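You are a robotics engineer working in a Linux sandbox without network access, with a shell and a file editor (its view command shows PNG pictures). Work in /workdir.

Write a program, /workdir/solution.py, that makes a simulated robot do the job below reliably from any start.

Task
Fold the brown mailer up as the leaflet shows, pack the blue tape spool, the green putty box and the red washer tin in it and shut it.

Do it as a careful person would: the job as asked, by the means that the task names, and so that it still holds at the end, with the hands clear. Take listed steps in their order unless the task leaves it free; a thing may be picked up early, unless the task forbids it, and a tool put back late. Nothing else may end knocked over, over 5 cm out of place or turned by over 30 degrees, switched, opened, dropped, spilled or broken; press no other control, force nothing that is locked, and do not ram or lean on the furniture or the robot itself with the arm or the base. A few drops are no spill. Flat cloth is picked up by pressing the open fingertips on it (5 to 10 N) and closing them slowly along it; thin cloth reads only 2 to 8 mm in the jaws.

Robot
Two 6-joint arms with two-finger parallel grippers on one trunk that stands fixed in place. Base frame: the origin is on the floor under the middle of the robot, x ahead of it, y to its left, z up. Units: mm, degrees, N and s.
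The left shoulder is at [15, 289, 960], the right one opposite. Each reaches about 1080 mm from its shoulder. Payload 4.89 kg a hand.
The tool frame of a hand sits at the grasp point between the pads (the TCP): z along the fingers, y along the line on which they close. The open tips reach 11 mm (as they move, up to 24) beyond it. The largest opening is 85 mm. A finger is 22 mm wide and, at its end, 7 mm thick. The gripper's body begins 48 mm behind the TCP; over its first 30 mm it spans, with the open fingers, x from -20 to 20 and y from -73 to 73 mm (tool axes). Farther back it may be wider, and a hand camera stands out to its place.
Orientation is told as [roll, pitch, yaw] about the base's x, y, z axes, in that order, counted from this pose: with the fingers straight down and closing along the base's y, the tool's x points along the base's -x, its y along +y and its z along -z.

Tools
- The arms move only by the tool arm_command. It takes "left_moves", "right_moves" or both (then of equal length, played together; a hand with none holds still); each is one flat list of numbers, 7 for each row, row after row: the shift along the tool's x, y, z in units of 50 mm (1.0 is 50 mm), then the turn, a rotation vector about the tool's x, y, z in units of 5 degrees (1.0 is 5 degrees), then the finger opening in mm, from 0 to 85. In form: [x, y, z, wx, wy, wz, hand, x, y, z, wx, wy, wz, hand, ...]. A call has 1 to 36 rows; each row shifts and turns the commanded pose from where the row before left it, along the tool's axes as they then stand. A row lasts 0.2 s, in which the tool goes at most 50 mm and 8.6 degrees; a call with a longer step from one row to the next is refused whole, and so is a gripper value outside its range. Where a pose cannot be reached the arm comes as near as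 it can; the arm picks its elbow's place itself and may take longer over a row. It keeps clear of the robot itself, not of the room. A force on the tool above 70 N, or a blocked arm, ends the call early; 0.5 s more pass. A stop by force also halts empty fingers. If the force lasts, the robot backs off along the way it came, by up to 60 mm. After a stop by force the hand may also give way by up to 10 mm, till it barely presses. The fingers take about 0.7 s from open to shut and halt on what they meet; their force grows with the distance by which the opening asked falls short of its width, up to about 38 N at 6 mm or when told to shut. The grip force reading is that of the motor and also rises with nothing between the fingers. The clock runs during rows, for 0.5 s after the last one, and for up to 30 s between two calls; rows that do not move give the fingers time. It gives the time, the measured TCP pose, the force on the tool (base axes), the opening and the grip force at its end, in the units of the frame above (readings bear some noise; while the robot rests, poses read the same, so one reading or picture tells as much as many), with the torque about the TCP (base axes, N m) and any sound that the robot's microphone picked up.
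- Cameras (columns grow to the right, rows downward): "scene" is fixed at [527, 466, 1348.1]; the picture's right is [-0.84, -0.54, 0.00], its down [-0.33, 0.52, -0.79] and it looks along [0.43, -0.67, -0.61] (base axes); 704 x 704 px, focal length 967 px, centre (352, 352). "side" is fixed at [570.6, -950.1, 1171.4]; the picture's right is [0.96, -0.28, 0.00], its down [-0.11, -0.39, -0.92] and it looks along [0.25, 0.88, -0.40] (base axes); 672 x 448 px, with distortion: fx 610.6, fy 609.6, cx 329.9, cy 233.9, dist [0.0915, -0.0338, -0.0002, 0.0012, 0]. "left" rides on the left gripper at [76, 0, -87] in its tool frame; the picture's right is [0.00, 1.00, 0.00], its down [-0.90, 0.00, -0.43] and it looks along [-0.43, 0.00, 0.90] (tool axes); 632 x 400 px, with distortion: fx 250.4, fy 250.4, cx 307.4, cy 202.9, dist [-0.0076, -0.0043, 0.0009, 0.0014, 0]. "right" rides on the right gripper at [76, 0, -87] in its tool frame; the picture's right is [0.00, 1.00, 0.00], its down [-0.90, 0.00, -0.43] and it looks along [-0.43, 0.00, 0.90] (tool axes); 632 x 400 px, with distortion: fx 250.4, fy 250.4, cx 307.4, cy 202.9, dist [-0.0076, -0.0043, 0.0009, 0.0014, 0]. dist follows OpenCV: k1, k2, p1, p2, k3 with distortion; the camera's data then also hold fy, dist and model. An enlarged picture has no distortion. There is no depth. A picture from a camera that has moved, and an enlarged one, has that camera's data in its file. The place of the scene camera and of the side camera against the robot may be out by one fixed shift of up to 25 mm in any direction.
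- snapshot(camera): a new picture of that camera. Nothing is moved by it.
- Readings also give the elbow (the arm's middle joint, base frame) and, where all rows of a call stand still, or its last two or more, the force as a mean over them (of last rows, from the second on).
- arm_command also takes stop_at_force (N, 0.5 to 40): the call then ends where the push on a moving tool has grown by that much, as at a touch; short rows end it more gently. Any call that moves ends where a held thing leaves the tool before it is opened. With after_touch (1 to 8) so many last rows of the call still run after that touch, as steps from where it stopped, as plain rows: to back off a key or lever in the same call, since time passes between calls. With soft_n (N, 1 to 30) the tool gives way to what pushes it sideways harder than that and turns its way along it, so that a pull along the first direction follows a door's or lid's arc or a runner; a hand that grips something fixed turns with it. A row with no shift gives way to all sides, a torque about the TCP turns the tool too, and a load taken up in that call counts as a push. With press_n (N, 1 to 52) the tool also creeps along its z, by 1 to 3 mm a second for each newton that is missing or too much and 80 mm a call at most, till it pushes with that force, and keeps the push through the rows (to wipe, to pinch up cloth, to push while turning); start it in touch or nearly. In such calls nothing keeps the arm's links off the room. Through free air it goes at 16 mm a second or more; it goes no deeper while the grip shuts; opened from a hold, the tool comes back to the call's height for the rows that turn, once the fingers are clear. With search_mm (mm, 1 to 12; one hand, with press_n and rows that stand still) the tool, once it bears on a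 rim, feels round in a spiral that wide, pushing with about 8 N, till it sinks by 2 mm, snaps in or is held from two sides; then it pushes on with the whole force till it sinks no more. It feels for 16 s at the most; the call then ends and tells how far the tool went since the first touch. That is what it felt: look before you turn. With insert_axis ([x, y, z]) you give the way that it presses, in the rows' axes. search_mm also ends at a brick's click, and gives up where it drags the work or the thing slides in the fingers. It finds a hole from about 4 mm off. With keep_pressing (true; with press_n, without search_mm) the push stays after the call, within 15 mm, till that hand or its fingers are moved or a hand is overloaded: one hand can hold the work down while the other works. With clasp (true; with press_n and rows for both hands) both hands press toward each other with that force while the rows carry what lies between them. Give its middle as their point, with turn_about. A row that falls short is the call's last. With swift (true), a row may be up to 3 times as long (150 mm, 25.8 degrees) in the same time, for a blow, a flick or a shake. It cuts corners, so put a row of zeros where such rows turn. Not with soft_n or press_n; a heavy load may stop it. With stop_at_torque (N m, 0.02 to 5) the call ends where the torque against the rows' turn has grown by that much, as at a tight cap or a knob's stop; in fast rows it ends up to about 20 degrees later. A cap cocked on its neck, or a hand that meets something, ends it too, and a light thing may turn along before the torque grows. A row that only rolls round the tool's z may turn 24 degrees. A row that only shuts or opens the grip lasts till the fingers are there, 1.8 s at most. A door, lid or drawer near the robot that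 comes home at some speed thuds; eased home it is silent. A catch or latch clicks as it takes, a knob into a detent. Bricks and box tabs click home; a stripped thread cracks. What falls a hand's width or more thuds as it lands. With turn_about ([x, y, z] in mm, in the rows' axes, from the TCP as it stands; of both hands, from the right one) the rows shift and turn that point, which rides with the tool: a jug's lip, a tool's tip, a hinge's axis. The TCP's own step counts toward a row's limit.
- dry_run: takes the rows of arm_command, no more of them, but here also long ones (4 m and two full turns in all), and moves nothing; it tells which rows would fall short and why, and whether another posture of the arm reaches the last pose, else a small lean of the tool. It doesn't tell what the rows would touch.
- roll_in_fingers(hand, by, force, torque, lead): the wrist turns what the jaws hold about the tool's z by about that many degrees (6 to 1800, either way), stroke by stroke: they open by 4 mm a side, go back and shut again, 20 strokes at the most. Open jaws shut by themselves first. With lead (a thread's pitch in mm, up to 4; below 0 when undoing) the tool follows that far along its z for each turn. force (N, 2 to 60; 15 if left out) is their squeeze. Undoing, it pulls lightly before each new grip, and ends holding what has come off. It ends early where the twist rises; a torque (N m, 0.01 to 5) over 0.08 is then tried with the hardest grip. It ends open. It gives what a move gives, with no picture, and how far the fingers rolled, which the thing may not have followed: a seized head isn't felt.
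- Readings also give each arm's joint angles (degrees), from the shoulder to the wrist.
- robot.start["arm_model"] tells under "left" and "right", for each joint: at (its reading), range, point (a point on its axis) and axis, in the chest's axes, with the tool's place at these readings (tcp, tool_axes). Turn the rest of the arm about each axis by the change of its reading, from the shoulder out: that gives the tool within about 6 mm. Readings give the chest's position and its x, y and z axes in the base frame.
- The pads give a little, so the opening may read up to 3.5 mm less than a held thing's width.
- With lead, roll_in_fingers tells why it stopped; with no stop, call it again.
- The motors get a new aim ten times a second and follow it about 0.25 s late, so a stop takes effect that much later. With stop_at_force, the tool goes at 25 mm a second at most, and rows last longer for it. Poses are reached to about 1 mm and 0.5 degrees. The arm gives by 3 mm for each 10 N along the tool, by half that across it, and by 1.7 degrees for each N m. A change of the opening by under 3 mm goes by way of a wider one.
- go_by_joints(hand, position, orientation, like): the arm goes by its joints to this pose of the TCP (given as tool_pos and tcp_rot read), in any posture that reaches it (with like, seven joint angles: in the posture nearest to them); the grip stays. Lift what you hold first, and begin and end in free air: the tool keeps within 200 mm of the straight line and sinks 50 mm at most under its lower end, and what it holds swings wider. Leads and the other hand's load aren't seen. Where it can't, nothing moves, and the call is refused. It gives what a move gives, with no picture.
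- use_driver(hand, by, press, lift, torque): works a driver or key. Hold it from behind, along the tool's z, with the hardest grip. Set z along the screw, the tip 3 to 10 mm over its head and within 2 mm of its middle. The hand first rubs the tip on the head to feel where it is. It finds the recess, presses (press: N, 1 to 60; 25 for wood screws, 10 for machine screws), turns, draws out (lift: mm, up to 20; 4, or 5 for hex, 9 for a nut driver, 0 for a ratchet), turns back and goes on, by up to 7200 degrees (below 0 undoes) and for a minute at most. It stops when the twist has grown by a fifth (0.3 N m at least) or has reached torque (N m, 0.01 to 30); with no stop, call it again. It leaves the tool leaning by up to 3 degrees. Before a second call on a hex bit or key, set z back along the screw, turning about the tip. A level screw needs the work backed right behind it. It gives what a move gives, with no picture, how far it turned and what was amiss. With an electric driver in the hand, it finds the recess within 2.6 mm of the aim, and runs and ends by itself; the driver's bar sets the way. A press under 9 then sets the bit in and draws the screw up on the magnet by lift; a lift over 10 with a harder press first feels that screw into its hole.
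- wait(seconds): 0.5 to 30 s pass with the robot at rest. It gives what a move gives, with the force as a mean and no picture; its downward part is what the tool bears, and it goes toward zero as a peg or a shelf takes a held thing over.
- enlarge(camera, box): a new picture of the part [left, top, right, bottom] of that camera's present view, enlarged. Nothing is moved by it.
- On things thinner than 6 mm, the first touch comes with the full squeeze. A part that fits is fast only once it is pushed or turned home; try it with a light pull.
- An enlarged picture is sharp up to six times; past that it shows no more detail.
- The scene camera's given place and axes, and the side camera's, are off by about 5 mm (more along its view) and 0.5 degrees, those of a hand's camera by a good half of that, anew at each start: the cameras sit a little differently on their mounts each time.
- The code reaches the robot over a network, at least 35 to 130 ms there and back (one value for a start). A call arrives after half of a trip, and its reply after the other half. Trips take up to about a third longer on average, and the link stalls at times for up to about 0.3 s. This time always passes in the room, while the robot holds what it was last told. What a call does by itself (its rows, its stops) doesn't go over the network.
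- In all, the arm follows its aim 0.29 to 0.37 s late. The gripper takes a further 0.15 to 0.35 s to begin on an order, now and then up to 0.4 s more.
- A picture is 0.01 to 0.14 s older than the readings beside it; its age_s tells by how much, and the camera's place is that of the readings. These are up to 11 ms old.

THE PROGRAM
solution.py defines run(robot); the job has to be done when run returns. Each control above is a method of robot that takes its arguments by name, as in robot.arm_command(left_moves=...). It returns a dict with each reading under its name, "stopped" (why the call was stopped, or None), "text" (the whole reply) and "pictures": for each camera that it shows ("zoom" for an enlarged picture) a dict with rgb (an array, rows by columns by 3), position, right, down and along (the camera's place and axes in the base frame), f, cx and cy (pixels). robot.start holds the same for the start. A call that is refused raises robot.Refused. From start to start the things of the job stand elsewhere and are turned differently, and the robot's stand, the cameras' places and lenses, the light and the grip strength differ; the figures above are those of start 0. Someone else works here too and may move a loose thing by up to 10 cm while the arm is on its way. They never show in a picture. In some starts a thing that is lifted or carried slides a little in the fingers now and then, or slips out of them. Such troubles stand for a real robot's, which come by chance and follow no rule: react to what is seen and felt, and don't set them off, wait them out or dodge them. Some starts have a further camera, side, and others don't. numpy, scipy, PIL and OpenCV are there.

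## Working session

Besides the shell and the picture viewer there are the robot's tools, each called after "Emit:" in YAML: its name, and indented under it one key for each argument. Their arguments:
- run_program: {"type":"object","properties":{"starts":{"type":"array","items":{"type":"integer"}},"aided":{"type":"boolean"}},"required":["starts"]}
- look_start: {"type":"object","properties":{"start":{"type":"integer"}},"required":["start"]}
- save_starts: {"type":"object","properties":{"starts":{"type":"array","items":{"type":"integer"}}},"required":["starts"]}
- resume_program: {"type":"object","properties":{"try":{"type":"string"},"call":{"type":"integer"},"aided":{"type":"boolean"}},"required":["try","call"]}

Start 0 reads:
t: 0.0
left_tool_pos: [549.4, 111.1, 954.8]
left_tcp_rot: [0.0, 0.0, 0.0]
left_ft_force: [-1.4, 0.2, -0.8]
left_moment: [-0.01, 0.01, 0.0]
left_width: 85.1
left_grasp_force: 0.1
left_joint angles: [18.9, 15.2, 0.0, 101.0, 116.2, 90.0, 18.9]
left_elbow: [165.0, 378.3, 1368.9]
right_tool_pos: [592.6, -406.2, 963.0]
right_tcp_rot: [0.0, 0.0, 0.0]
right_ft_force: [0.4, -0.3, 0.2]
right_moment: [0.0, 0.02, 0.01]
right_width: 85.2
right_grasp_force: 0.1
right_joint angles: [-13.1, 8.8, 0.0, 107.7, 116.5, 90.0, -13.1]
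right_elbow: [125.0, -428.5, 1380.4]
chest position: [-0.0, -0.2, 960.2]
chest axes: [[1.0, 0.0, 0.0], [0.0, 1.0, 0.0], [0.0, 0.0, 1.0]]
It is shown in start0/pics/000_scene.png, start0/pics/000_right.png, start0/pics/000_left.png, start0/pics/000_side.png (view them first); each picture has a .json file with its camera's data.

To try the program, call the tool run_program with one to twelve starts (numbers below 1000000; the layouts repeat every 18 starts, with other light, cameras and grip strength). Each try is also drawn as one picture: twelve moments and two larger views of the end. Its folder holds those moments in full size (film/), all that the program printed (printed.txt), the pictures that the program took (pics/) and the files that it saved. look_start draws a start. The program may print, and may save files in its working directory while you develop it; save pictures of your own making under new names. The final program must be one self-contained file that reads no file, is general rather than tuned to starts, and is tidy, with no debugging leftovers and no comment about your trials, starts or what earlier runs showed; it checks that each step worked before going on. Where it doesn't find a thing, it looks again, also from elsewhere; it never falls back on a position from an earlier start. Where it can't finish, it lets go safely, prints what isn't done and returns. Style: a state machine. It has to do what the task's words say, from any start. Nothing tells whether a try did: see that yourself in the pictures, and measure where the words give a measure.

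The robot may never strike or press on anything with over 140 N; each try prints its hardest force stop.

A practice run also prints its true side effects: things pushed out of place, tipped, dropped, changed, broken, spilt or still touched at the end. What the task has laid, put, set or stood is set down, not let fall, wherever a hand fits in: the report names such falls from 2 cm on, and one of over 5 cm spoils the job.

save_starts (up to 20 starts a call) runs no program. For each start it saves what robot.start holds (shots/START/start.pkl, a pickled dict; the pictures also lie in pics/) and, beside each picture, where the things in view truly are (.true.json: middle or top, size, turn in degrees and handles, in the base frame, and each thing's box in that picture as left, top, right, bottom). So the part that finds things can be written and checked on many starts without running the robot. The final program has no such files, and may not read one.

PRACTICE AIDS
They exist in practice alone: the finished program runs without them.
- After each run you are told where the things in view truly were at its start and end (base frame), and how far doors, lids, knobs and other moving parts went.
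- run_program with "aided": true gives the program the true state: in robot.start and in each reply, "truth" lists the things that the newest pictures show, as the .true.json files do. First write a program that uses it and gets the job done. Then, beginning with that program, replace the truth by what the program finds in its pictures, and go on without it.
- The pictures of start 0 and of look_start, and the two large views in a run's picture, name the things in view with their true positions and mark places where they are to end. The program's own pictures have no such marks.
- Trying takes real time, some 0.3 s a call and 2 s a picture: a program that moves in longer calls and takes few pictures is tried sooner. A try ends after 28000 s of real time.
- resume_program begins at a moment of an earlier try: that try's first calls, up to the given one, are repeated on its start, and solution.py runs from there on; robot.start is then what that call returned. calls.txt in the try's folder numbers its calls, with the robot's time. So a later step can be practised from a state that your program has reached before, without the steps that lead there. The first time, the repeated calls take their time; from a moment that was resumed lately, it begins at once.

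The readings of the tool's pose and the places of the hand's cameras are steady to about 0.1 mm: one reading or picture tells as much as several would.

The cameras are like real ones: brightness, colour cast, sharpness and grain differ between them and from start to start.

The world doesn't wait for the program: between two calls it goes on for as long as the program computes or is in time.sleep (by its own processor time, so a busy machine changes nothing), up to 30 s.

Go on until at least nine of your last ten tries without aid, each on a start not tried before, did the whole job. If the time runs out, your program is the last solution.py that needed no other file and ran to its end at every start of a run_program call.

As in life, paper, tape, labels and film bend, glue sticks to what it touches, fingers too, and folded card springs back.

```bash
cd /workdir; ls -laR . | head -50; cat start0/pics/*.json; nproc; free -g; python3 -V
```

```text
.:
total 16
drwxr-xr-x  4 agent agent 4096 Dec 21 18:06 .
drwxr-xr-x 22 root  root  4096 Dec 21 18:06 ..
drwxr-xr-x  2 agent agent 4096 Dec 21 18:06 pics
drwxr-xr-x  3 agent agent 4096 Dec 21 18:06 start0

./pics:
total 8
drwxr-xr-x 2 agent agent 4096 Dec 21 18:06 .
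drwxr-xr-x 4 agent agent 4096 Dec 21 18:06 ..

./start0:
total 12
drwxr-xr-x 3 agent agent 4096 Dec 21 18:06 .
drwxr-xr-x 4 agent agent 4096 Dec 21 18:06 ..
drwxr-xr-x 2 agent agent 4096 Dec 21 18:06 pics

./start0/pics:
total 1844
drwxr-xr-x 2 agent agent   4096 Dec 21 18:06 .
drwxr-xr-x 3 agent agent   4096 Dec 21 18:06 ..
-rw-r--r-- 1 agent agent    274 Jan  1  1970 000_left.json
-rw-r--r-- 1 agent agent 367609 Jan  1  1970 000_left.png
-rw-r--r-- 1 agent agent    275 Jan  1  1970 000_right.json
-rw-r--r-- 1 agent agent 386141 Jan  1  1970 000_right.png
-rw-r--r-- 1 agent agent    196 Jan  1  1970 000_scene.json
-rw-r--r-- 1 agent agent 663150 Jan  1  1970 000_scene.png
-rw-r--r-- 1 agent agent    276 Jan  1  1970 000_side.json
-rw-r--r-- 1 agent agent 438561 Jan  1  1970 000_side.png
{"position": [473.9, 110.5, 1041.0], "right": [-0.0006, 1.0, -0.0007], "down": [0.9026, 0.0009, 0.4303], "along": [0.4303, -0.0004, -0.9026], "f": 250.4, "cx": 307.4, "cy": 202.9, "fy": 250.4, "dist": [-0.0076, -0.0043, 0.0009, 0.0014, 0], "model": "radial", "age_s": 0.028}{"position": [517.2, -406.8, 1049.5], "right": [-0.0003, 1.0, -0.0004], "down": [0.9027, 0.0005, 0.4303], "along": [0.4303, -0.0003, -0.9027], "f": 250.4, "cx": 307.4, "cy": 202.9, "fy": 250.4, "dist": [-0.0076, -0.0043, 0.0009, 0.0014, 0], "model": "radial", "age_s": 0.047}{"position": [527.0, 466.0, 1348.1], "right": [-0.8429, -0.538, 0.0], "down": [-0.3291, 0.5157, -0.7911], "along": [0.4256, -0.6668, -0.6117], "f": 967.1, "cx": 352.0, "cy": 352.0, "age_s": 0.035}{"position": [570.6, -950.1, 1171.4], "right": [0.9605, -0.2782, 0.0], "down": [-0.1119, -0.3862, -0.9156], "along": [0.2548, 0.8794, -0.4021], "f": 610.6, "cx": 329.9, "cy": 233.9, "fy": 609.6, "dist": [0.0915, -0.0338, -0.0002, 0.0012, 0], "model": "radial",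 "age_s": 0.041}2
               total        used        free      shared  buff/cache   available
Mem:               3           0           3           0           0           3
Swap:              0           0           0
Python 3.13.15
```

View /workdir/start0/pics/000_scene.png

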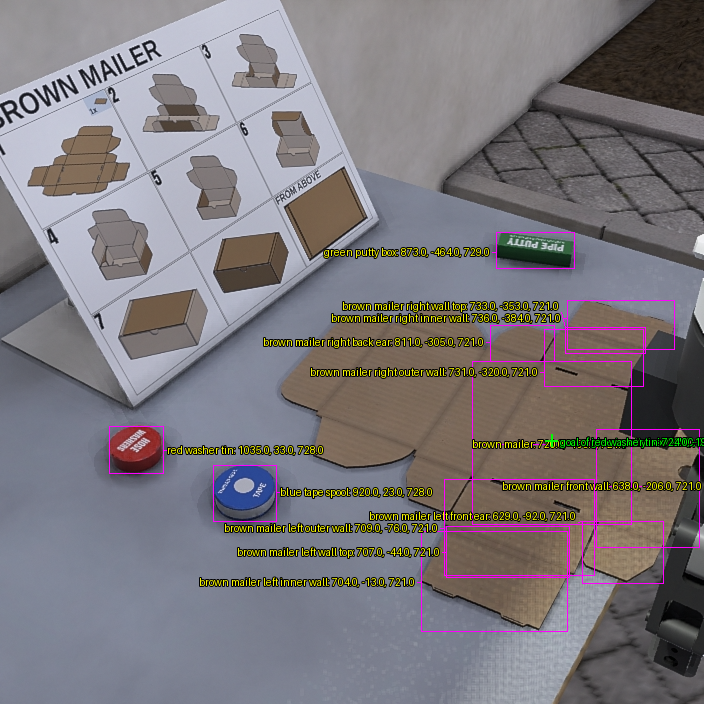

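View /workdir/start0/pics/000_right.png

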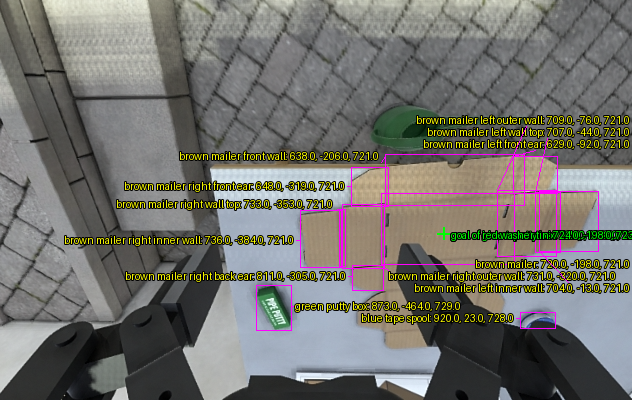

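View /workdir/start0/pics/000_left.png

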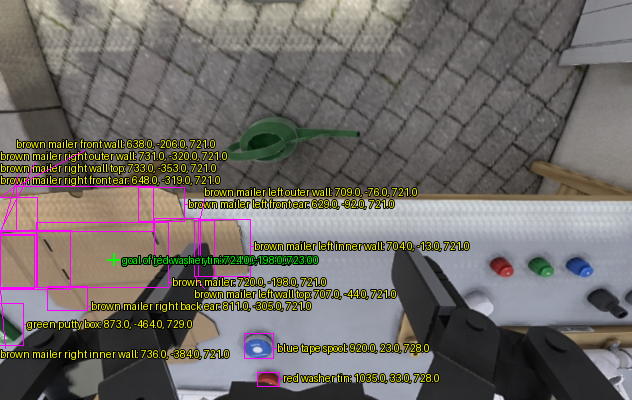

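View /workdir/start0/pics/000_side.png

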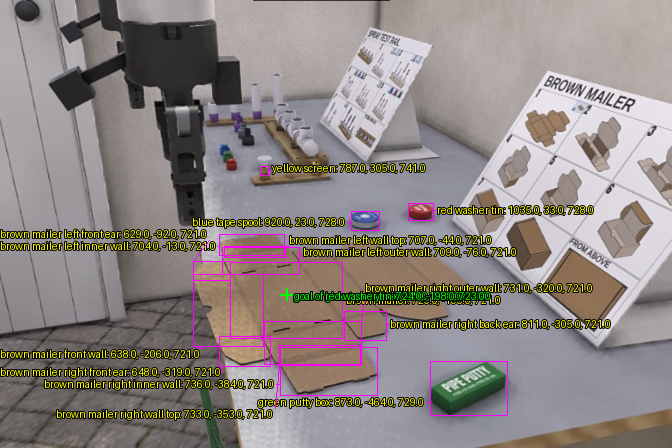

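Emit:
save_starts:
  starts: [0,1,2,3,4,5,6,7,8,9,10,11,12,13,14,15,16,17]

```text
shots/0: start.pkl, pics/000_scene.true.json, pics/000_right.true.json, pics/000_left.true.json, pics/000_side.true.json
shots/1: start.pkl, pics/000_scene.true.json, pics/000_right.true.json, pics/000_left.true.json, pics/000_side.true.json
shots/2: start.pkl, pics/000_scene.true.json, pics/000_right.true.json, pics/000_left.true.json, pics/000_side.true.json
shots/3: start.pkl, pics/000_scene.true.json, pics/000_right.true.json, pics/000_left.true.json, pics/000_side.true.json
shots/4: start.pkl, pics/000_scene.true.json, pics/000_right.true.json, pics/000_left.true.json, pics/000_side.true.json
shots/5: start.pkl, pics/000_scene.true.json, pics/000_right.true.json, pics/000_left.true.json, pics/000_side.true.json
shots/6: start.pkl, pics/000_scene.true.json, pics/000_right.true.json, pics/000_left.true.json, pics/000_side.true.json
shots/7: start.pkl, pics/000_scene.true.json, pics/000_right.true.json, pics/000_left.true.json, pics/000_side.true.json
shots/8: start.pkl, pics/000_scene.true.json, pics/000_right.true.json, pics/000_left.true.json, pics/000_side.true.json
shots/9: start.pkl, pics/000_scene.true.json, pics/000_right.true.json, pics/000_left.true.json, pics/000_side.true.json
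shots/10: start.pkl, pics/000_scene.true.json, pics/000_right.true.json, pics/000_left.true.json, pics/000_side.true.json
shots/11: start.pkl, pics/000_scene.true.json, pics/000_right.true.json, pics/000_left.true.json, pics/000_side.true.json
shots/12: start.pkl, pics/000_scene.true.json, pics/000_right.true.json, pics/000_left.true.json, pics/000_side.true.json
shots/13: start.pkl, pics/000_scene.true.json, pics/000_right.true.json, pics/000_left.true.json, pics/000_side.true.json
shots/14: start.pkl, pics/000_scene.true.json, pics/000_right.true.json, pics/000_left.true.json, pics/000_side.true.json
shots/15: start.pkl, pics/000_scene.true.json, pics/000_right.true.json, pics/000_left.true.json, pics/000_side.true.json
shots/16: start.pkl, pics/000_scene.true.json, pics/000_right.true.json, pics/000_left.true.json, pics/000_side.true.json
shots/17: start.pkl, pics/000_scene.true.json, pics/000_right.true.json, pics/000_left.true.json, pics/000_side.true.json
```

```bash
cd /workdir; ls -R shots/0; for f in shots/0/pics/*.true.json; do echo $f; cat $f; echo; done; python3 -c "
import pickle
s=pickle.load(open('shots/0/start.pkl','rb'))
for k,v in s.items():
    if k!='pictures': print(k,':',v)
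print({k:{a:(b if a!='rgb' else b.shape) for a,b in v.items()} for k,v in s['pictures'].items()})
"; pip list 2>/dev/null
```

```text
shots/0:
pics
start.pkl

shots/0/pics:
000_left.json
000_left.png
000_left.true.json
000_right.json
000_right.png
000_right.true.json
000_scene.json
000_scene.png
000_scene.true.json
000_side.json
000_side.png
000_side.true.json
shots/0/pics/000_left.true.json
{"time_s": 0.0, "things": [{"name": "brown mailer", "centre": [720.0, -198.0, 721.0], "size": [186.0, 108.0, 3.0], "yaw": -85.0, "tilt": 0, "foot_top_z": [720.0, 723.0], "box": [36, 222, 168, 287]}, {"name": "blue tape spool", "centre": [920.0, 23.0, 728.0], "size": [52.0, 52.0, 16.0], "yaw": -78.0, "tilt": 0, "foot_top_z": [720.0, 736.0], "box": [244, 333, 273, 358]}, {"name": "brown mailer inside", "top": [724.0, -198.0, 723.0], "size": [142.0, 81.0], "yaw": -85.0}, {"name": "green putty box", "centre": [873.0, -464.0, 729.0], "size": [85.0, 30.0, 18.0], "yaw": 18.0, "tilt": 0, "foot_top_z": [720.0, 738.0], "box": [-22, 303, 23, 345]}, {"name": "red washer tin", "centre": [1035.0, 33.0, 728.0], "size": [46.0, 46.0, 16.0], "yaw": 89.0, "tilt": 0, "foot_top_z": [720.0, 736.0], "box": [257, 372, 279, 386]}, {"name": "brown mailer right front ear", "centre": [648.0, -319.0, 721.0], "handles": [[654.0, -337.0, 721.0]], "moves": "turns", "axis": [-1.0, -0.09, 0.0], "pivot": [644.0, -295.0, 721.0], "now": -0.0, "shut_open": [90.0, 0.0], "box": [-7, 197, 37, 231]}, {"name": "brown mailer right inner wall", "centre": [736.0, -384.0, 721.0], "handles": [[738.0, -405.0, 721.0]], "moves": "turns", "axis": [-1.0, -0.09, 0.0], "pivot": [734.0, -356.0, 721.0], "now": 0.0, "shut_open": [90.0, 0.0], "box": [-23, 235, 34, 288]}, {"name": "brown mailer right wall top", "centre": [733.0, -353.0, 721.0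], "moves": "turns", "axis": [-1.0, -0.09, 0.0], "pivot": [733.0, -349.0, 721.0], "now": 0.0, "shut_open": [90.0, 0.0], "box": [-1, 234, 37, 287]}, {"name": "brown mailer right outer wall", "centre": [731.0, -320.0, 721.0], "moves": "turns", "axis": [-1.0, -0.09, 0.0], "pivot": [728.0, -291.0, 721.0], "now": -0.0, "shut_open": [90.0, 0.0], "box": [0, 230, 70, 289]}, {"name": "brown mailer left inner wall", "centre": [704.0, -13.0, 721.0], "handles": [[702.0, 8.0, 721.0]], "moves": "turns", "axis": [1.0, 0.09, 0.0], "pivot": [706.0, -41.0, 721.0], "now": 0.0, "shut_open": [90.0, 0.0], "box": [198, 219, 250, 276]}, {"name": "brown mailer front wall", "centre": [638.0, -206.0, 721.0], "moves": "turns", "axis": [-0.09, 1.0, 0.0], "pivot": [666.0, -203.0, 721.0], "now": -0.0, "shut_open": [90.0, 0.0], "box": [16, 186, 153, 231]}, {"name": "brown mailer left front ear", "centre": [629.0, -92.0, 721.0], "handles": [[631.0, -74.0, 721.0]], "moves": "turns", "axis": [1.0, 0.09, 0.0], "pivot": [629.0, -116.0, 721.0], "now": -0.0, "shut_open": [90.0, 0.0], "box": [138, 187, 184, 221]}, {"name": "brown mailer left wall top", "centre": [707.0, -44.0, 721.0], "moves": "turns", "axis": [1.0, 0.09, 0.0], "pivot": [707.0, -48.0, 721.0], "now": 0.0, "shut_open": [90.0, 0.0], "box": [194, 220, 214, 276]}, {"name": "brown mailer left outer wall", "centre": [709.0, -76.0, 721.0], "moves": "turns", "axis": [1.0, 0.09, 0.0], "pivot": [712.0, -105.0, 721.0], "now": -0.0, "shut_open": [90.0, 0.0], "box": [154, 218, 200, 260]}, {"name": "brown mailer right back ear", "centre": [811.0, -305.0, 721.0], "handles": [[809.0, -323.0, 721.0]], "moves": "turns", "axis": [-1.0, -0.09, 0.0], "pivot": [811.0, -281.0, 721.0], "now": 0.0, "shut_open": [90.0, 0.0], "box": [47, 286, 87, 310]}, {"name": "yellow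 screen", "centre": [787.0, 305.0, 741.0], "size": [16.0, 16.0, 26.0], "yaw": -90.0, "tilt": 0, "foot_top_z": [728.0, 754.0]}]}
shots/0/pics/000_right.true.json
{"time_s": 0.0, "things": [{"name": "brown mailer", "centre": [720.0, -198.0, 721.0], "size": [186.0, 108.0, 3.0], "yaw": -85.0, "tilt": 0, "foot_top_z": [720.0, 723.0], "box": [381, 193, 514, 264]}, {"name": "blue tape spool", "centre": [920.0, 23.0, 728.0], "size": [52.0, 52.0, 16.0], "yaw": -78.0, "tilt": 0, "foot_top_z": [720.0, 736.0], "box": [520, 312, 555, 328]}, {"name": "brown mailer inside", "top": [724.0, -198.0, 723.0], "size": [142.0, 81.0], "yaw": -85.0}, {"name": "green putty box", "centre": [873.0, -464.0, 729.0], "size": [85.0, 30.0, 18.0], "yaw": 18.0, "tilt": 0, "foot_top_z": [720.0, 738.0], "box": [256, 285, 291, 330]}, {"name": "red washer tin", "centre": [1035.0, 33.0, 728.0], "size": [46.0, 46.0, 16.0], "yaw": 89.0, "tilt": 0, "foot_top_z": [720.0, 736.0]}, {"name": "brown mailer right front ear", "centre": [648.0, -319.0, 721.0], "handles": [[654.0, -337.0, 721.0]], "moves": "turns", "axis": [-1.0, -0.09, 0.0], "pivot": [644.0, -295.0, 721.0], "now": -0.0, "shut_open": [90.0, 0.0], "box": [351, 167, 388, 206]}, {"name": "brown mailer right inner wall", "centre": [736.0, -384.0, 721.0], "handles": [[738.0, -405.0, 721.0]], "moves": "turns", "axis": [-1.0, -0.09, 0.0], "pivot": [734.0, -356.0, 721.0], "now": 0.0, "shut_open": [90.0, 0.0], "box": [300, 210, 341, 267]}, {"name": "brown mailer right wall top", "centre": [733.0, -353.0, 721.0], "moves": "turns", "axis": [-1.0, -0.09, 0.0], "pivot": [733.0, -349.0, 721.0], "now": 0.0, "shut_open": [90.0, 0.0], "box": [339, 209, 345, 266]}, {"name": "brown mailer right outer wall", "centre": [731.0, -320.0, 721.0], "moves": "turns", "axis": [-1.0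, -0.09, 0.0], "pivot": [728.0, -291.0, 721.0], "now": -0.0, "shut_open": [90.0, 0.0], "box": [342, 204, 384, 268]}, {"name": "brown mailer left inner wall", "centre": [704.0, -13.0, 721.0], "handles": [[702.0, 8.0, 721.0]], "moves": "turns", "axis": [1.0, 0.09, 0.0], "pivot": [706.0, -41.0, 721.0], "now": 0.0, "shut_open": [90.0, 0.0], "box": [539, 191, 598, 251]}, {"name": "brown mailer front wall", "centre": [638.0, -206.0, 721.0], "moves": "turns", "axis": [-0.09, 1.0, 0.0], "pivot": [666.0, -203.0, 721.0], "now": -0.0, "shut_open": [90.0, 0.0], "box": [385, 154, 524, 205]}, {"name": "brown mailer left front ear", "centre": [629.0, -92.0, 721.0], "handles": [[631.0, -74.0, 721.0]], "moves": "turns", "axis": [1.0, 0.09, 0.0], "pivot": [629.0, -116.0, 721.0], "now": -0.0, "shut_open": [90.0, 0.0], "box": [513, 156, 557, 193]}, {"name": "brown mailer left wall top", "centre": [707.0, -44.0, 721.0], "moves": "turns", "axis": [1.0, 0.09, 0.0], "pivot": [707.0, -48.0, 721.0], "now": 0.0, "shut_open": [90.0, 0.0], "box": [535, 192, 560, 252]}, {"name": "brown mailer left outer wall", "centre": [709.0, -76.0, 721.0], "moves": "turns", "axis": [1.0, 0.09, 0.0], "pivot": [712.0, -105.0, 721.0], "now": -0.0, "shut_open": [90.0, 0.0], "box": [497, 190, 556, 256]}, {"name": "brown mailer right back ear", "centre": [811.0, -305.0, 721.0], "handles": [[809.0, -323.0, 721.0]], "moves": "turns", "axis": [-1.0, -0.09, 0.0], "pivot": [811.0, -281.0, 721.0], "now": 0.0, "shut_open": [90.0, 0.0], "box": [352, 265, 383, 290]}, {"name": "yellow screen", "centre": [787.0, 305.0, 741.0], "size": [16.0, 16.0, 26.0], "yaw": -90.0, "tilt": 0, "foot_top_z": [728.0, 754.0]}]}
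shots/0/pics/000_scene.true.json
{"time_s": 0.0, "things": [{"name": "brown mailer", "centre": [720.0, -198.0, 721.0], "size": [186.0, 108.0, 3.0], "yaw": -85.0, "tilt": 0, "foot_top_z": [720.0, 723.0], "box": [472, 361, 631, 524]}, {"name": "blue tape spool", "centre": [920.0, 23.0, 728.0], "size": [52.0, 52.0, 16.0], "yaw": -78.0, "tilt": 0, "foot_top_z": [720.0, 736.0], "box": [213, 465, 276, 521]}, {"name": "brown mailer inside", "top": [724.0, -198.0, 723.0], "size": [142.0, 81.0], "yaw": -85.0}, {"name": "green putty box", "centre": [873.0, -464.0, 729.0], "size": [85.0, 30.0, 18.0], "yaw": 18.0, "tilt": 0, "foot_top_z": [720.0, 738.0], "box": [496, 232, 574, 268]}, {"name": "red washer tin", "centre": [1035.0, 33.0, 728.0], "size": [46.0, 46.0, 16.0], "yaw": 89.0, "tilt": 0, "foot_top_z": [720.0, 736.0], "box": [109, 426, 163, 473]}, {"name": "brown mailer right front ear", "centre": [648.0, -319.0, 721.0], "handles": [[654.0, -337.0, 721.0]], "moves": "turns", "axis": [-1.0, -0.09, 0.0], "pivot": [644.0, -295.0, 721.0], "now": -0.0, "shut_open": [90.0, 0.0]}, {"name": "brown mailer right inner wall", "centre": [736.0, -384.0, 721.0], "handles": [[738.0, -405.0, 721.0]], "moves": "turns", "axis": [-1.0, -0.09, 0.0], "pivot": [734.0, -356.0, 721.0], "now": 0.0, "shut_open": [90.0, 0.0], "box": [567, 300, 674, 349]}, {"name": "brown mailer right wall top", "centre": [733.0, -353.0, 721.0], "moves": "turns", "axis": [-1.0, -0.09, 0.0], "pivot": [733.0, -349.0, 721.0], "now": 0.0, "shut_open": [90.0, 0.0], "box": [565, 327, 645, 353]}, {"name": "brown mailer right outer wall", "centre": [731.0, -320.0, 721.0], "moves": "turns", "axis": [-1.0, -0.09, 0.0], "pivot": [728.0, -291.0, 721.0], "now": -0.0, "shut_open": [90.0, 0.0], "box": [544, 329, 643, 386]}, {"name": "brown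 mailer left inner wall", "centre": [704.0, -13.0, 721.0], "handles": [[702.0, 8.0, 721.0]], "moves": "turns", "axis": [1.0, 0.09, 0.0], "pivot": [706.0, -41.0, 721.0], "now": 0.0, "shut_open": [90.0, 0.0], "box": [421, 531, 567, 631]}, {"name": "brown mailer front wall", "centre": [638.0, -206.0, 721.0], "moves": "turns", "axis": [-0.09, 1.0, 0.0], "pivot": [666.0, -203.0, 721.0], "now": -0.0, "shut_open": [90.0, 0.0], "box": [596, 429, 699, 547]}, {"name": "brown mailer left front ear", "centre": [629.0, -92.0, 721.0], "handles": [[631.0, -74.0, 721.0]], "moves": "turns", "axis": [1.0, 0.09, 0.0], "pivot": [629.0, -116.0, 721.0], "now": -0.0, "shut_open": [90.0, 0.0], "box": [582, 521, 663, 583]}, {"name": "brown mailer left wall top", "centre": [707.0, -44.0, 721.0], "moves": "turns", "axis": [1.0, 0.09, 0.0], "pivot": [707.0, -48.0, 721.0], "now": 0.0, "shut_open": [90.0, 0.0], "box": [446, 526, 569, 577]}, {"name": "brown mailer left outer wall", "centre": [709.0, -76.0, 721.0], "moves": "turns", "axis": [1.0, 0.09, 0.0], "pivot": [712.0, -105.0, 721.0], "now": -0.0, "shut_open": [90.0, 0.0], "box": [444, 479, 594, 575]}, {"name": "brown mailer right back ear", "centre": [811.0, -305.0, 721.0], "handles": [[809.0, -323.0, 721.0]], "moves": "turns", "axis": [-1.0, -0.09, 0.0], "pivot": [811.0, -281.0, 721.0], "now": 0.0, "shut_open": [90.0, 0.0], "box": [490, 325, 554, 361]}, {"name": "yellow screen", "centre": [787.0, 305.0, 741.0], "size": [16.0, 16.0, 26.0], "yaw": -90.0, "tilt": 0, "foot_top_z": [728.0, 754.0]}]}
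shots/0/pics/000_side.true.json
{"time_s": 0.0, "things": [{"name": "brown mailer", "centre": [720.0, -198.0, 721.0], "size": [186.0, 108.0, 3.0], "yaw": -85.0, "tilt": 0, "foot_top_z": [720.0, 723.0], "box": [230, 262, 342, 338]}, {"name": "blue tape spool", "centre": [920.0, 23.0, 728.0], "size": [52.0, 52.0, 16.0], "yaw": -78.0, "tilt": 0, "foot_top_z": [720.0, 736.0], "box": [351, 211, 379, 230]}, {"name": "brown mailer inside", "top": [724.0, -198.0, 723.0], "size": [142.0, 81.0], "yaw": -85.0}, {"name": "green putty box", "centre": [873.0, -464.0, 729.0], "size": [85.0, 30.0, 18.0], "yaw": 18.0, "tilt": 0, "foot_top_z": [720.0, 738.0], "box": [430, 361, 507, 415]}, {"name": "red washer tin", "centre": [1035.0, 33.0, 728.0], "size": [46.0, 46.0, 16.0], "yaw": 89.0, "tilt": 0, "foot_top_z": [720.0, 736.0], "box": [408, 203, 433, 220]}, {"name": "brown mailer right front ear", "centre": [648.0, -319.0, 721.0], "handles": [[654.0, -337.0, 721.0]], "moves": "turns", "axis": [-1.0, -0.09, 0.0], "pivot": [644.0, -295.0, 721.0], "now": -0.0, "shut_open": [90.0, 0.0], "box": [219, 336, 270, 366]}, {"name": "brown mailer right inner wall", "centre": [736.0, -384.0, 721.0], "handles": [[738.0, -405.0, 721.0]], "moves": "turns", "axis": [-1.0, -0.09, 0.0], "pivot": [734.0, -356.0, 721.0], "now": 0.0, "shut_open": [90.0, 0.0], "box": [280, 347, 377, 395]}, {"name": "brown mailer right wall top", "centre": [733.0, -353.0, 721.0], "moves": "turns", "axis": [-1.0, -0.09, 0.0], "pivot": [733.0, -349.0, 721.0], "now": 0.0, "shut_open": [90.0, 0.0], "box": [279, 345, 360, 365]}, {"name": "brown mailer right outer wall", "centre": [731.0, -320.0, 721.0], "moves": "turns", "axis": [-1.0, -0.09, 0.0], "pivot": [728.0, -291.0, 721.0], "now": -0.0, "shut_open": [90.0, 0.0], "box": [264, 321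, 361, 364]}, {"name": "brown mailer left inner wall", "centre": [704.0, -13.0, 721.0], "handles": [[702.0, 8.0, 721.0]], "moves": "turns", "axis": [1.0, 0.09, 0.0], "pivot": [706.0, -41.0, 721.0], "now": 0.0, "shut_open": [90.0, 0.0], "box": [219, 234, 284, 255]}, {"name": "brown mailer front wall", "centre": [638.0, -206.0, 721.0], "moves": "turns", "axis": [-0.09, 1.0, 0.0], "pivot": [666.0, -203.0, 721.0], "now": -0.0, "shut_open": [90.0, 0.0], "box": [193, 274, 263, 346]}, {"name": "brown mailer left front ear", "centre": [629.0, -92.0, 721.0], "handles": [[631.0, -74.0, 721.0]], "moves": "turns", "axis": [1.0, 0.09, 0.0], "pivot": [629.0, -116.0, 721.0], "now": -0.0, "shut_open": [90.0, 0.0], "box": [193, 261, 230, 280]}, {"name": "brown mailer left wall top", "centre": [707.0, -44.0, 721.0], "moves": "turns", "axis": [1.0, 0.09, 0.0], "pivot": [707.0, -48.0, 721.0], "now": 0.0, "shut_open": [90.0, 0.0], "box": [224, 246, 285, 257]}, {"name": "brown mailer left outer wall", "centre": [709.0, -76.0, 721.0], "moves": "turns", "axis": [1.0, 0.09, 0.0], "pivot": [712.0, -105.0, 721.0], "now": -0.0, "shut_open": [90.0, 0.0], "box": [222, 247, 299, 274]}, {"name": "brown mailer right back ear", "centre": [811.0, -305.0, 721.0], "handles": [[809.0, -323.0, 721.0]], "moves": "turns", "axis": [-1.0, -0.09, 0.0], "pivot": [811.0, -281.0, 721.0], "now": 0.0, "shut_open": [90.0, 0.0], "box": [344, 311, 386, 340]}, {"name": "yellow screen", "centre": [787.0, 305.0, 741.0], "size": [16.0, 16.0, 26.0], "yaw": -90.0, "tilt": 0, "foot_top_z": [728.0, 754.0], "box": [260, 166, 268, 175]}]}
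stopped : None
text : t: 0.0
left_tool_pos: [549.4, 111.1, 954.8]
left_tcp_rot: [0.0, 0.0, 0.0]
left_ft_force: [-1.4, 0.2, -0.8]
left_moment: [-0.01, 0.01, 0.0]
left_width: 85.1
left_grasp_force: 0.1
left_joint angles: [18.9, 15.2, 0.0, 101.0, 116.2, 90.0, 18.9]
left_elbow: [165.0, 378.3, 1368.9]
right_tool_pos: [592.6, -406.2, 963.0]
right_tcp_rot: [0.0, 0.0, 0.0]
right_ft_force: [0.4, -0.3, 0.2]
right_moment: [0.0, 0.02, 0.01]
right_width: 85.2
right_grasp_force: 0.1
right_joint angles: [-13.1, 8.8, 0.0, 107.7, 116.5, 90.0, -13.1]
right_elbow: [125.0, -428.5, 1380.4]
chest position: [-0.0, -0.2, 960.2]
chest axes: [[1.0, 0.0, 0.0], [0.0, 1.0, 0.0], [0.0, 0.0, 1.0]]
t : 0.0
left_tool_pos : [549.4, 111.1, 954.8]
left_tcp_rot : [0.0, 0.0, 0.0]
left_ft_force : [-1.4, 0.2, -0.8]
left_moment : [-0.01, 0.01, 0.0]
left_width : 85.1
left_grasp_force : 0.1
left_joint angles : [18.9, 15.2, 0.0, 101.0, 116.2, 90.0, 18.9]
left_elbow : [165.0, 378.3, 1368.9]
right_tool_pos : [592.6, -406.2, 963.0]
right_tcp_rot : [0.0, 0.0, 0.0]
right_ft_force : [0.4, -0.3, 0.2]
right_moment : [0.0, 0.02, 0.01]
right_width : 85.2
right_grasp_force : 0.1
right_joint angles : [-13.1, 8.8, 0.0, 107.7, 116.5, 90.0, -13.1]
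right_elbow : [125.0, -428.5, 1380.4]
chest position : [-0.0, -0.2, 960.2]
chest axes : [[1.0, 0.0, 0.0], [0.0, 1.0, 0.0], [0.0, 0.0, 1.0]]
arm_model : {'left': {'at': [18.86, 15.19, 0.0, 101.05, 116.24, 89.99, 18.86], 'range': [[-170.0, 170.0], [-95.0, 112.0], [0.0, 0.0], [2.0, 164.0], [-66.0, 273.0], [-170.0, 170.0], [-175.0, 175.0]], 'point': [[60.0, 420.0, 0.0], [15.4, 289.4, 0.0], [15.4, 289.4, 0.0], [163.1, 377.4, 410.2], [495.9, 263.7, 236.9], [454.8, 143.5, 236.9], [549.4, 111.2, 136.9]], 'axis': [[0.0, 0.0, -1.0], [0.3233, 0.9463, 0.0], [0.0, 0.0, 0.0], [0.3233, 0.9463, 0.0], [-0.3233, -0.9463, 0.0], [0.9463, -0.3233, 0.0001], [-0.0001, 0.0001, 1.0]], 'slides': [False, False, False, False, False, False, False], 'tcp': [549.4, 111.2, -5.2], 'tool_axes': [[-1.0, 0.0, -0.0001], [0.0, 1.0, -0.0001], [0.0001, -0.0001, -1.0]]}, 'right': {'at': [-13.08, 8.81, 0.0, 107.74, 116.55, 90.0, -13.08], 'range': [[-170.0, 170.0], [-95.0, 112.0], [0.0, 0.0], [2.0, 164.0], [-66.0, 273.0], [-170.0, 170.0], [-175.0, 175.0]], 'point': [[60.0, -420.0, 0.0], [91.2, -285.6, 0.0], [91.2, -285.6, 0.0], [125.0, -427.9, 420.0], [466.5, -507.3, 244.8], [495.3, -383.5, 244.8], [592.7, -406.2, 144.8]], 'axis': [[0.0, 0.0, 1.0], [0.2263, 0.9741, 0.0], [0.0, 0.0, 0.0], [0.2263, 0.9741, 0.0], [-0.2263, -0.9741, 0.0], [-0.9741, 0.2263, 0.0], [0.0, 0.0, -1.0]], 'slides': [False, False, False, False, False, False, False], 'tcp': [592.7, -406.2, 2.7], 'tool_axes': [[-1.0, 0.0, 0.0], [0.0, 1.0, 0.0], [0.0, 0.0, -1.0]]}}
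{'scene': {'position': array([ 527. ,  466. , 1348.1]), 'right': array([-0.8429, -0.538 ,  0.    ]), 'down': array([-0.3291,  0.5157, -0.7911]), 'along': array([ 0.4256, -0.6668, -0.6117]), 'f': 967.1, 'cx': 352.0, 'cy': 352.0, 'age_s': 0.035, 'rgb': (704, 704, 3)}, 'right': {'position': array([ 517.2, -406.8, 1049.5]), 'right': array([-3.e-04,  1.e+00, -4.e-04]), 'down': array([9.027e-01, 5.000e-04, 4.303e-01]), 'along': array([ 4.303e-01, -3.000e-04, -9.027e-01]), 'f': 250.4, 'cx': 307.4, 'cy': 202.9, 'fy': 250.4, 'dist': array([-0.0076, -0.0043,  0.0009,  0.0014,  0.    ]), 'model': 'radial', 'age_s': 0.047, 'rgb': (400, 632, 3)}, 'left': {'position': array([ 473.9,  110.5, 1041. ]), 'right': array([-6.e-04,  1.e+00, -7.e-04]), 'down': array([9.026e-01, 9.000e-04, 4.303e-01]), 'along': array([ 4.303e-01, -4.000e-04, -9.026e-01]), 'f': 250.4, 'cx': 307.4, 'cy': 202.9, 'fy': 250.4, 'dist': array([-0.0076, -0.0043,  0.0009,  0.0014,  0.    ]), 'model': 'radial', 'age_s': 0.028, 'rgb': (400, 632, 3)}, 'side': {'position': array([ 570.6, -950.1, 1171.4]), 'right': array([ 0.9605, -0.2782,  0.    ]), 'down': array([-0.1119, -0.3862, -0.9156]), 'along': array([ 0.2548,  0.8794, -0.4021]), 'f': 610.6, 'cx': 329.9, 'cy': 233.9, 'fy': 609.6, 'dist': array([ 0.0915, -0.0338, -0.0002,  0.0012,  0.    ]), 'model': 'radial', 'age_s': 0.041, 'rgb': (448, 672, 3)}}
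```

```bash
cd /workdir; python3 -c "
import json,pickle
for s in range(18):
    st=pickle.load(open(f'shots/{s}/start.pkl','rb'))
    T={t['name']:t for t in json.load(open(f'shots/{s}/pics/000_scene.true.json'))['things']}
    print('---',s, list(st['pictures']), st['left_tool_pos'], st['right_tool_pos'], st['pictures']['scene']['position'], st['pictures']['scene']['f'], st['chest position'])
    for n,t in T.items():
        if 'moves' not in t: print('   ',n,t.get('centre',t.get('top')),t.get('size'),t.get('yaw'))
    print('   ',[n.replace('brown mailer ','') for n,t in T.items() if 'moves' in t])
"
python3 -c "
from PIL import Image
for cam,(w,h) in dict(scene=(352,352)).items():
    M=Image.new('RGB',(w*6,h*3))
    for s in range(18):
        M.paste(Image.open(f'shots/{s}/pics/000_{cam}.png').resize((w,h)),((s%6)*w,(s//6)*h))
    M.save(f'm_{cam}.png')
"
```

```text
--- 0 ['scene', 'right', 'left', 'side'] [549.4, 111.1, 954.8] [592.6, -406.2, 963.0] [ 527.   466.  1348.1] 967.1 [-0.0, -0.2, 960.2]
    brown mailer [720.0, -198.0, 721.0] [186.0, 108.0, 3.0] -85.0
    blue tape spool [920.0, 23.0, 728.0] [52.0, 52.0, 16.0] -78.0
    brown mailer inside [724.0, -198.0, 723.0] [142.0, 81.0] -85.0
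    green putty box [873.0, -464.0, 729.0] [85.0, 30.0, 18.0] 18.0
    red washer tin [1035.0, 33.0, 728.0] [46.0, 46.0, 16.0] 89.0
    yellow screen [787.0, 305.0, 741.0] [16.0, 16.0, 26.0] -90.0
    ['right front ear', 'right inner wall', 'right wall top', 'right outer wall', 'left inner wall', 'front wall', 'left front ear', 'left wall top', 'left outer wall', 'right back ear']
--- 1 ['scene', 'right', 'left', 'side'] [550.3, 106.9, 1031.6] [506.2, -315.1, 1040.0] [ 531.5 -821.3 1314.1] 686.0 [-0.1, -0.2, 960.2]
    brown mailer [715.0, -234.0, 721.0] [186.0, 108.0, 3.0] -87.0
    blue tape spool [997.0, -26.0, 728.0] [52.0, 52.0, 16.0] 142.0
    brown mailer inside [719.0, -234.0, 723.0] [142.0, 81.0] -87.0
    green putty box [947.0, -469.0, 729.0] [85.0, 30.0, 18.0] -3.0
    red washer tin [876.0, 116.0, 728.0] [46.0, 46.0, 16.0] 68.0
    yellow screen [787.0, 305.0, 741.0] [16.0, 16.0, 26.0] -90.0
    ['right front ear', 'front wall', 'left inner wall', 'right outer wall', 'left front ear', 'right wall top', 'left wall top', 'right inner wall', 'left outer wall', 'right back ear']
--- 2 ['scene', 'right', 'left', 'side'] [547.0, 123.1, 957.0] [503.4, -364.0, 1048.9] [ 496.4 -785.1 1324.2] 757.3 [-0.0, -0.1, 959.9]
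    brown mailer [761.0, -304.0, 721.0] [186.0, 108.0, 3.0] -73.0
    blue tape spool [881.0, 124.0, 728.0] [52.0, 52.0, 16.0] 109.0
    brown mailer inside [765.0, -303.0, 723.0] [142.0, 81.0] -73.0
    green putty box [912.0, -446.0, 729.0] [85.0, 30.0, 18.0] -89.0
    red washer tin [869.0, -60.0, 728.0] [46.0, 46.0, 16.0] 1.0
    yellow screen [853.0, 305.0, 741.0] [16.0, 16.0, 26.0] -90.0
    screen board [795.0, 305.0, 729.0] [44.0, 170.0, 18.0] -90.0
    red nozzle [680.0, 416.0, 731.0] [25.0, 25.0, 23.0] -90.0
    flush cap [755.0, 400.0, 733.0] [33.0, 33.0, 27.0] -90.0
    ['front wall', 'left inner wall', 'left front ear', 'right front ear', 'left wall top']
--- 3 ['scene', 'right', 'left', 'side'] [641.6, 82.2, 978.9] [581.5, -385.1, 960.1] [ 783.2 -886.6 1299.9] 741.9 [0.0, 0.2, 960.1]
    brown mailer [719.0, -122.0, 721.0] [186.0, 108.0, 3.0] -103.0
    blue tape spool [941.0, 37.0, 728.0] [52.0, 52.0, 16.0] 142.0
    brown mailer inside [723.0, -123.0, 723.0] [142.0, 81.0] -103.0
    green putty box [966.0, -466.0, 729.0] [85.0, 30.0, 18.0] 42.0
    red washer tin [1007.0, -96.0, 728.0] [46.0, 46.0, 16.0] -174.0
    ['left front ear', 'right inner wall', 'right wall top', 'left inner wall', 'left wall top', 'left outer wall', 'right front ear', 'right outer wall', 'front wall', 'right back ear', 'left back ear']
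--- 4 ['scene', 'right', 'left', 'side'] [619.8, 246.4, 977.6] [541.1, -285.9, 1004.7] [ 585.6 -552.3 1524.2] 680.2 [-0.1, 0.0, 960.1]
    brown mailer [705.0, -67.0, 721.0] [186.0, 108.0, 3.0] -86.0
    blue tape spool [995.0, 132.0, 728.0] [52.0, 52.0, 16.0] -52.0
    brown mailer inside [709.0, -67.0, 723.0] [142.0, 81.0] -86.0
    green putty box [914.0, -307.0, 729.0] [85.0, 30.0, 18.0] 158.0
    red washer tin [815.0, 152.0, 728.0] [46.0, 46.0, 16.0] -103.0
    yellow screen [845.0, 405.0, 741.0] [16.0, 16.0, 26.0] -90.0
    ['left inner wall', 'left wall top', 'right front ear', 'left outer wall', 'left front ear', 'right inner wall', 'right wall top', 'right outer wall', 'left back ear']
--- 5 ['scene', 'right', 'left', 'side'] [645.6, 303.9, 1000.3] [655.6, -251.7, 953.8] [ 798.9  461.7 1571.6] 772.7 [0.0, -0.0, 960.0]
    brown mailer [785.0, -57.0, 721.0] [186.0, 108.0, 3.0] -108.0
    blue tape spool [835.0, 240.0, 728.0] [52.0, 52.0, 16.0] 56.0
    brown mailer inside [789.0, -58.0, 723.0] [142.0, 81.0] -108.0
    green putty box [862.0, -365.0, 729.0] [85.0, 30.0, 18.0] 170.0
    red washer tin [960.0, 193.0, 728.0] [46.0, 46.0, 16.0] 89.0
    yellow screen [845.0, 405.0, 741.0] [16.0, 16.0, 26.0] -90.0
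    red nozzle [730.0, 516.0, 731.0] [25.0, 25.0, 23.0] -90.0
    screen board [845.0, 405.0, 729.0] [44.0, 170.0, 18.0] -90.0
    ['right inner wall', 'right wall top', 'right front ear', 'right outer wall', 'right back ear', 'front wall', 'right lid wing']
--- 6 ['scene', 'right', 'left', 'side'] [594.3, 106.8, 959.5] [612.8, -444.1, 1004.2] [1084.1  424.3 1399.6] 663.1 [-0.1, 0.1, 959.9]
    brown mailer [673.0, -175.0, 721.0] [186.0, 108.0, 3.0] -91.0
    blue tape spool [871.0, 153.0, 728.0] [52.0, 52.0, 16.0] -26.0
    brown mailer inside [677.0, -175.0, 723.0] [142.0, 81.0] -91.0
    green putty box [812.0, -443.0, 729.0] [85.0, 30.0, 18.0] 46.0
    red washer tin [951.0, 4.0, 728.0] [46.0, 46.0, 16.0] -87.0
    yellow screen [737.0, 305.0, 741.0] [16.0, 16.0, 26.0] -90.0
    ['left inner wall', 'left wall top', 'left front ear', 'left outer wall', 'right inner wall', 'right wall top', 'right outer wall', 'right front ear', 'left back ear', 'right back ear']
--- 7 ['scene', 'right', 'left', 'side'] [580.5, 141.0, 994.4] [635.8, -355.4, 1061.3] [ 649.3 -752.3 1329.4] 620.9 [-0.0, -0.1, 959.9]
    brown mailer [696.0, -150.0, 721.0] [186.0, 108.0, 3.0] -73.0
    blue tape spool [861.0, 174.0, 728.0] [52.0, 52.0, 16.0] 157.0
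    brown mailer inside [700.0, -149.0, 723.0] [142.0, 81.0] -73.0
    green putty box [844.0, -326.0, 729.0] [85.0, 30.0, 18.0] -89.0
    red washer tin [917.0, 66.0, 728.0] [46.0, 46.0, 16.0] -37.0
    ['left inner wall', 'left wall top', 'left outer wall', 'left front ear', 'right front ear', 'left back ear', 'right inner wall', 'right wall top', 'right outer wall', 'front wall', 'left lid wing']
--- 8 ['scene', 'right', 'left', 'side'] [536.0, 163.9, 1053.2] [640.8, -385.6, 972.1] [ 654.4  390.3 1529.6] 729.7 [-0.0, 0.0, 959.9]
    brown mailer [718.0, -131.0, 721.0] [186.0, 108.0, 3.0] -71.0
    blue tape spool [885.0, 96.0, 728.0] [52.0, 52.0, 16.0] 58.0
    brown mailer inside [722.0, -130.0, 723.0] [142.0, 81.0] -71.0
    green putty box [876.0, -330.0, 729.0] [85.0, 30.0, 18.0] -165.0
    red washer tin [900.0, 181.0, 728.0] [46.0, 46.0, 16.0] 166.0
    ['right front ear', 'right inner wall', 'right wall top', 'right outer wall', 'front wall', 'right back ear', 'left inner wall', 'left wall top', 'left front ear', 'left outer wall', 'back wall']
--- 9 ['scene', 'right', 'left', 'side'] [535.6, 165.3, 1021.0] [638.8, -377.2, 998.1] [ 686.9  492.9 1497.6] 689.2 [-0.0, 0.1, 960.2]
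    brown mailer [737.0, -153.0, 721.0] [186.0, 108.0, 3.0] -108.0
    blue tape spool [1005.0, 178.0, 728.0] [52.0, 52.0, 16.0] -6.0
    brown mailer inside [740.0, -154.0, 723.0] [142.0, 81.0] -108.0
    green putty box [885.0, -359.0, 729.0] [85.0, 30.0, 18.0] 55.0
    red washer tin [933.0, 7.0, 728.0] [46.0, 46.0, 16.0] -9.0
    ['right inner wall', 'right wall top', 'right outer wall', 'right front ear', 'right back ear', 'right lid wing', 'front wall', 'back wall', 'left front ear', 'lid', 'left inner wall']
--- 10 ['scene', 'right', 'left', 'side'] [586.0, 178.4, 1056.9] [516.2, -326.3, 988.5] [ 523.1 -659.9 1432.1] 785.1 [0.0, 0.1, 959.9]
    brown mailer [717.0, -97.0, 721.0] [186.0, 108.0, 3.0] -91.0
    blue tape spool [913.0, 82.0, 728.0] [52.0, 52.0, 16.0] -70.0
    brown mailer inside [721.0, -97.0, 723.0] [142.0, 81.0] -91.0
    green putty box [876.0, -390.0, 729.0] [85.0, 30.0, 18.0] 166.0
    red washer tin [888.0, 268.0, 728.0] [46.0, 46.0, 16.0] 99.0
    ['right front ear', 'right inner wall', 'right wall top', 'right outer wall', 'left inner wall', 'front wall', 'left front ear', 'left wall top', 'left outer wall', 'right back ear', 'left back ear']
--- 11 ['scene', 'right', 'left', 'side'] [578.5, 152.0, 1034.8] [630.8, -274.1, 1013.0] [ 634.   340.9 1546.2] 887.2 [0.1, 0.0, 959.8]
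    brown mailer [754.0, -132.0, 721.0] [186.0, 108.0, 3.0] -90.0
    blue tape spool [941.0, 178.0, 728.0] [52.0, 52.0, 16.0] -83.0
    brown mailer inside [758.0, -132.0, 723.0] [142.0, 81.0] -90.0
    green putty box [895.0, -365.0, 729.0] [85.0, 30.0, 18.0] -50.0
    red washer tin [926.0, 70.0, 728.0] [46.0, 46.0, 16.0] 70.0
    ['right front ear', 'right wall top', 'right outer wall', 'right inner wall', 'front wall', 'right back ear', 'left front ear', 'left inner wall', 'left wall top', 'back wall', 'left outer wall']
--- 12 ['scene', 'right', 'left', 'side'] [586.2, 217.6, 991.6] [600.5, -370.1, 954.3] [ 699.  -785.7 1451.9] 690.0 [0.1, 0.0, 960.1]
    brown mailer [689.0, -134.0, 721.0] [186.0, 108.0, 3.0] -107.0
    blue tape spool [723.0, 144.0, 728.0] [52.0, 52.0, 16.0] -110.0
    brown mailer inside [692.0, -135.0, 723.0] [142.0, 81.0] -107.0
    green putty box [1037.0, -410.0, 729.0] [85.0, 30.0, 18.0] 0.0
    red washer tin [880.0, 64.0, 728.0] [46.0, 46.0, 16.0] 29.0
    yellow screen [795.0, 355.0, 741.0] [16.0, 16.0, 26.0] -90.0
    ['right inner wall', 'right wall top', 'right outer wall', 'right front ear', 'right back ear', 'right lid wing', 'front wall', 'left front ear', 'back wall']
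--- 13 ['scene', 'right', 'left', 'side'] [552.7, 91.9, 1005.4] [587.1, -349.8, 1007.2] [ 616.6  504.4 1367.5] 704.5 [0.0, -0.0, 960.1]
    brown mailer [778.0, -160.0, 721.0] [186.0, 108.0, 3.0] -119.0
    blue tape spool [762.0, 104.0, 728.0] [52.0, 52.0, 16.0] 10.0
    brown mailer inside [782.0, -162.0, 723.0] [142.0, 81.0] -119.0
    green putty box [1044.0, -368.0, 729.0] [85.0, 30.0, 18.0] -34.0
    red washer tin [981.0, 3.0, 728.0] [46.0, 46.0, 16.0] -18.0
    ['right inner wall', 'right wall top', 'right front ear', 'right outer wall', 'right back ear', 'left front ear', 'front wall', 'right lid wing', 'back wall', 'left outer wall', 'left wall top']
--- 14 ['scene', 'right', 'left', 'side'] [553.2, 89.7, 1004.7] [627.1, -387.8, 1027.9] [ 538.8  795.5 1588.4] 967.1 [-0.0, -0.0, 960.0]
    brown mailer [746.0, -256.0, 721.0] [186.0, 108.0, 3.0] 18.0
    blue tape spool [777.0, 155.0, 728.0] [52.0, 52.0, 16.0] 142.0
    brown mailer inside [745.0, -253.0, 723.0] [142.0, 81.0] 18.0
    green putty box [847.0, -405.0, 729.0] [85.0, 30.0, 18.0] 173.0
    red washer tin [927.0, 38.0, 728.0] [46.0, 46.0, 16.0] -141.0
    ['left front ear', 'left wall top', 'left outer wall', 'left inner wall', 'tuck flap', 'front wall', 'left back ear', 'left lid wing', 'lid', 'back wall', 'right lid wing']
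--- 15 ['scene', 'right', 'left', 'side'] [693.7, 266.0, 1026.2] [537.3, -372.3, 1055.8] [ 659.2 -771.3 1360.6] 832.1 [-0.1, -0.0, 959.9]
    brown mailer [753.0, -179.0, 721.0] [186.0, 108.0, 3.0] -80.0
    blue tape spool [725.0, 163.0, 728.0] [52.0, 52.0, 16.0] 71.0
    brown mailer inside [757.0, -178.0, 723.0] [142.0, 81.0] -80.0
    green putty box [976.0, -334.0, 729.0] [85.0, 30.0, 18.0] -50.0
    red washer tin [1024.0, 134.0, 728.0] [46.0, 46.0, 16.0] -70.0
    yellow screen [903.0, 405.0, 741.0] [16.0, 16.0, 26.0] -90.0
    screen board [845.0, 405.0, 729.0] [44.0, 170.0, 18.0] -90.0
    red nozzle [730.0, 516.0, 731.0] [25.0, 25.0, 23.0] -90.0
    flush cap [805.0, 500.0, 733.0] [33.0, 33.0, 27.0] -90.0
    ['right front ear', 'left inner wall', 'front wall', 'right wall top', 'right outer wall']
--- 16 ['scene', 'right', 'left', 'side'] [545.5, 232.3, 1007.2] [590.0, -324.6, 1053.8] [ 783.3 -638.  1581.5] 754.0 [-0.1, 0.0, 960.0]
    brown mailer [755.0, -101.0, 721.0] [186.0, 108.0, 3.0] -92.0
    blue tape spool [899.0, 216.0, 728.0] [52.0, 52.0, 16.0] -74.0
    brown mailer inside [759.0, -101.0, 723.0] [142.0, 81.0] -92.0
    green putty box [960.0, -400.0, 729.0] [85.0, 30.0, 18.0] 77.0
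    red washer tin [1042.0, 50.0, 728.0] [46.0, 46.0, 16.0] -102.0
    yellow screen [837.0, 355.0, 741.0] [16.0, 16.0, 26.0] -90.0
    ['right front ear', 'right inner wall', 'right wall top', 'left front ear', 'right outer wall', 'left inner wall', 'left wall top', 'front wall', 'left outer wall', 'right back ear']
--- 17 ['scene', 'right', 'left', 'side'] [640.8, 88.1, 977.4] [665.3, -447.1, 981.9] [ 803.4  433.9 1442.2] 782.4 [0.0, -0.1, 959.8]
    brown mailer [692.0, -206.0, 721.0] [186.0, 108.0, 3.0] -107.0
    blue tape spool [915.0, -11.0, 728.0] [52.0, 52.0, 16.0] 25.0
    brown mailer inside [696.0, -207.0, 723.0] [142.0, 81.0] -107.0
    green putty box [893.0, -398.0, 729.0] [85.0, 30.0, 18.0] 154.0
    red washer tin [794.0, 152.0, 728.0] [46.0, 46.0, 16.0] -27.0
    ['right inner wall', 'right wall top', 'right outer wall', 'right back ear', 'left inner wall', 'left front ear', 'left wall top', 'right front ear', 'right lid wing', 'left outer wall', 'back wall']
```

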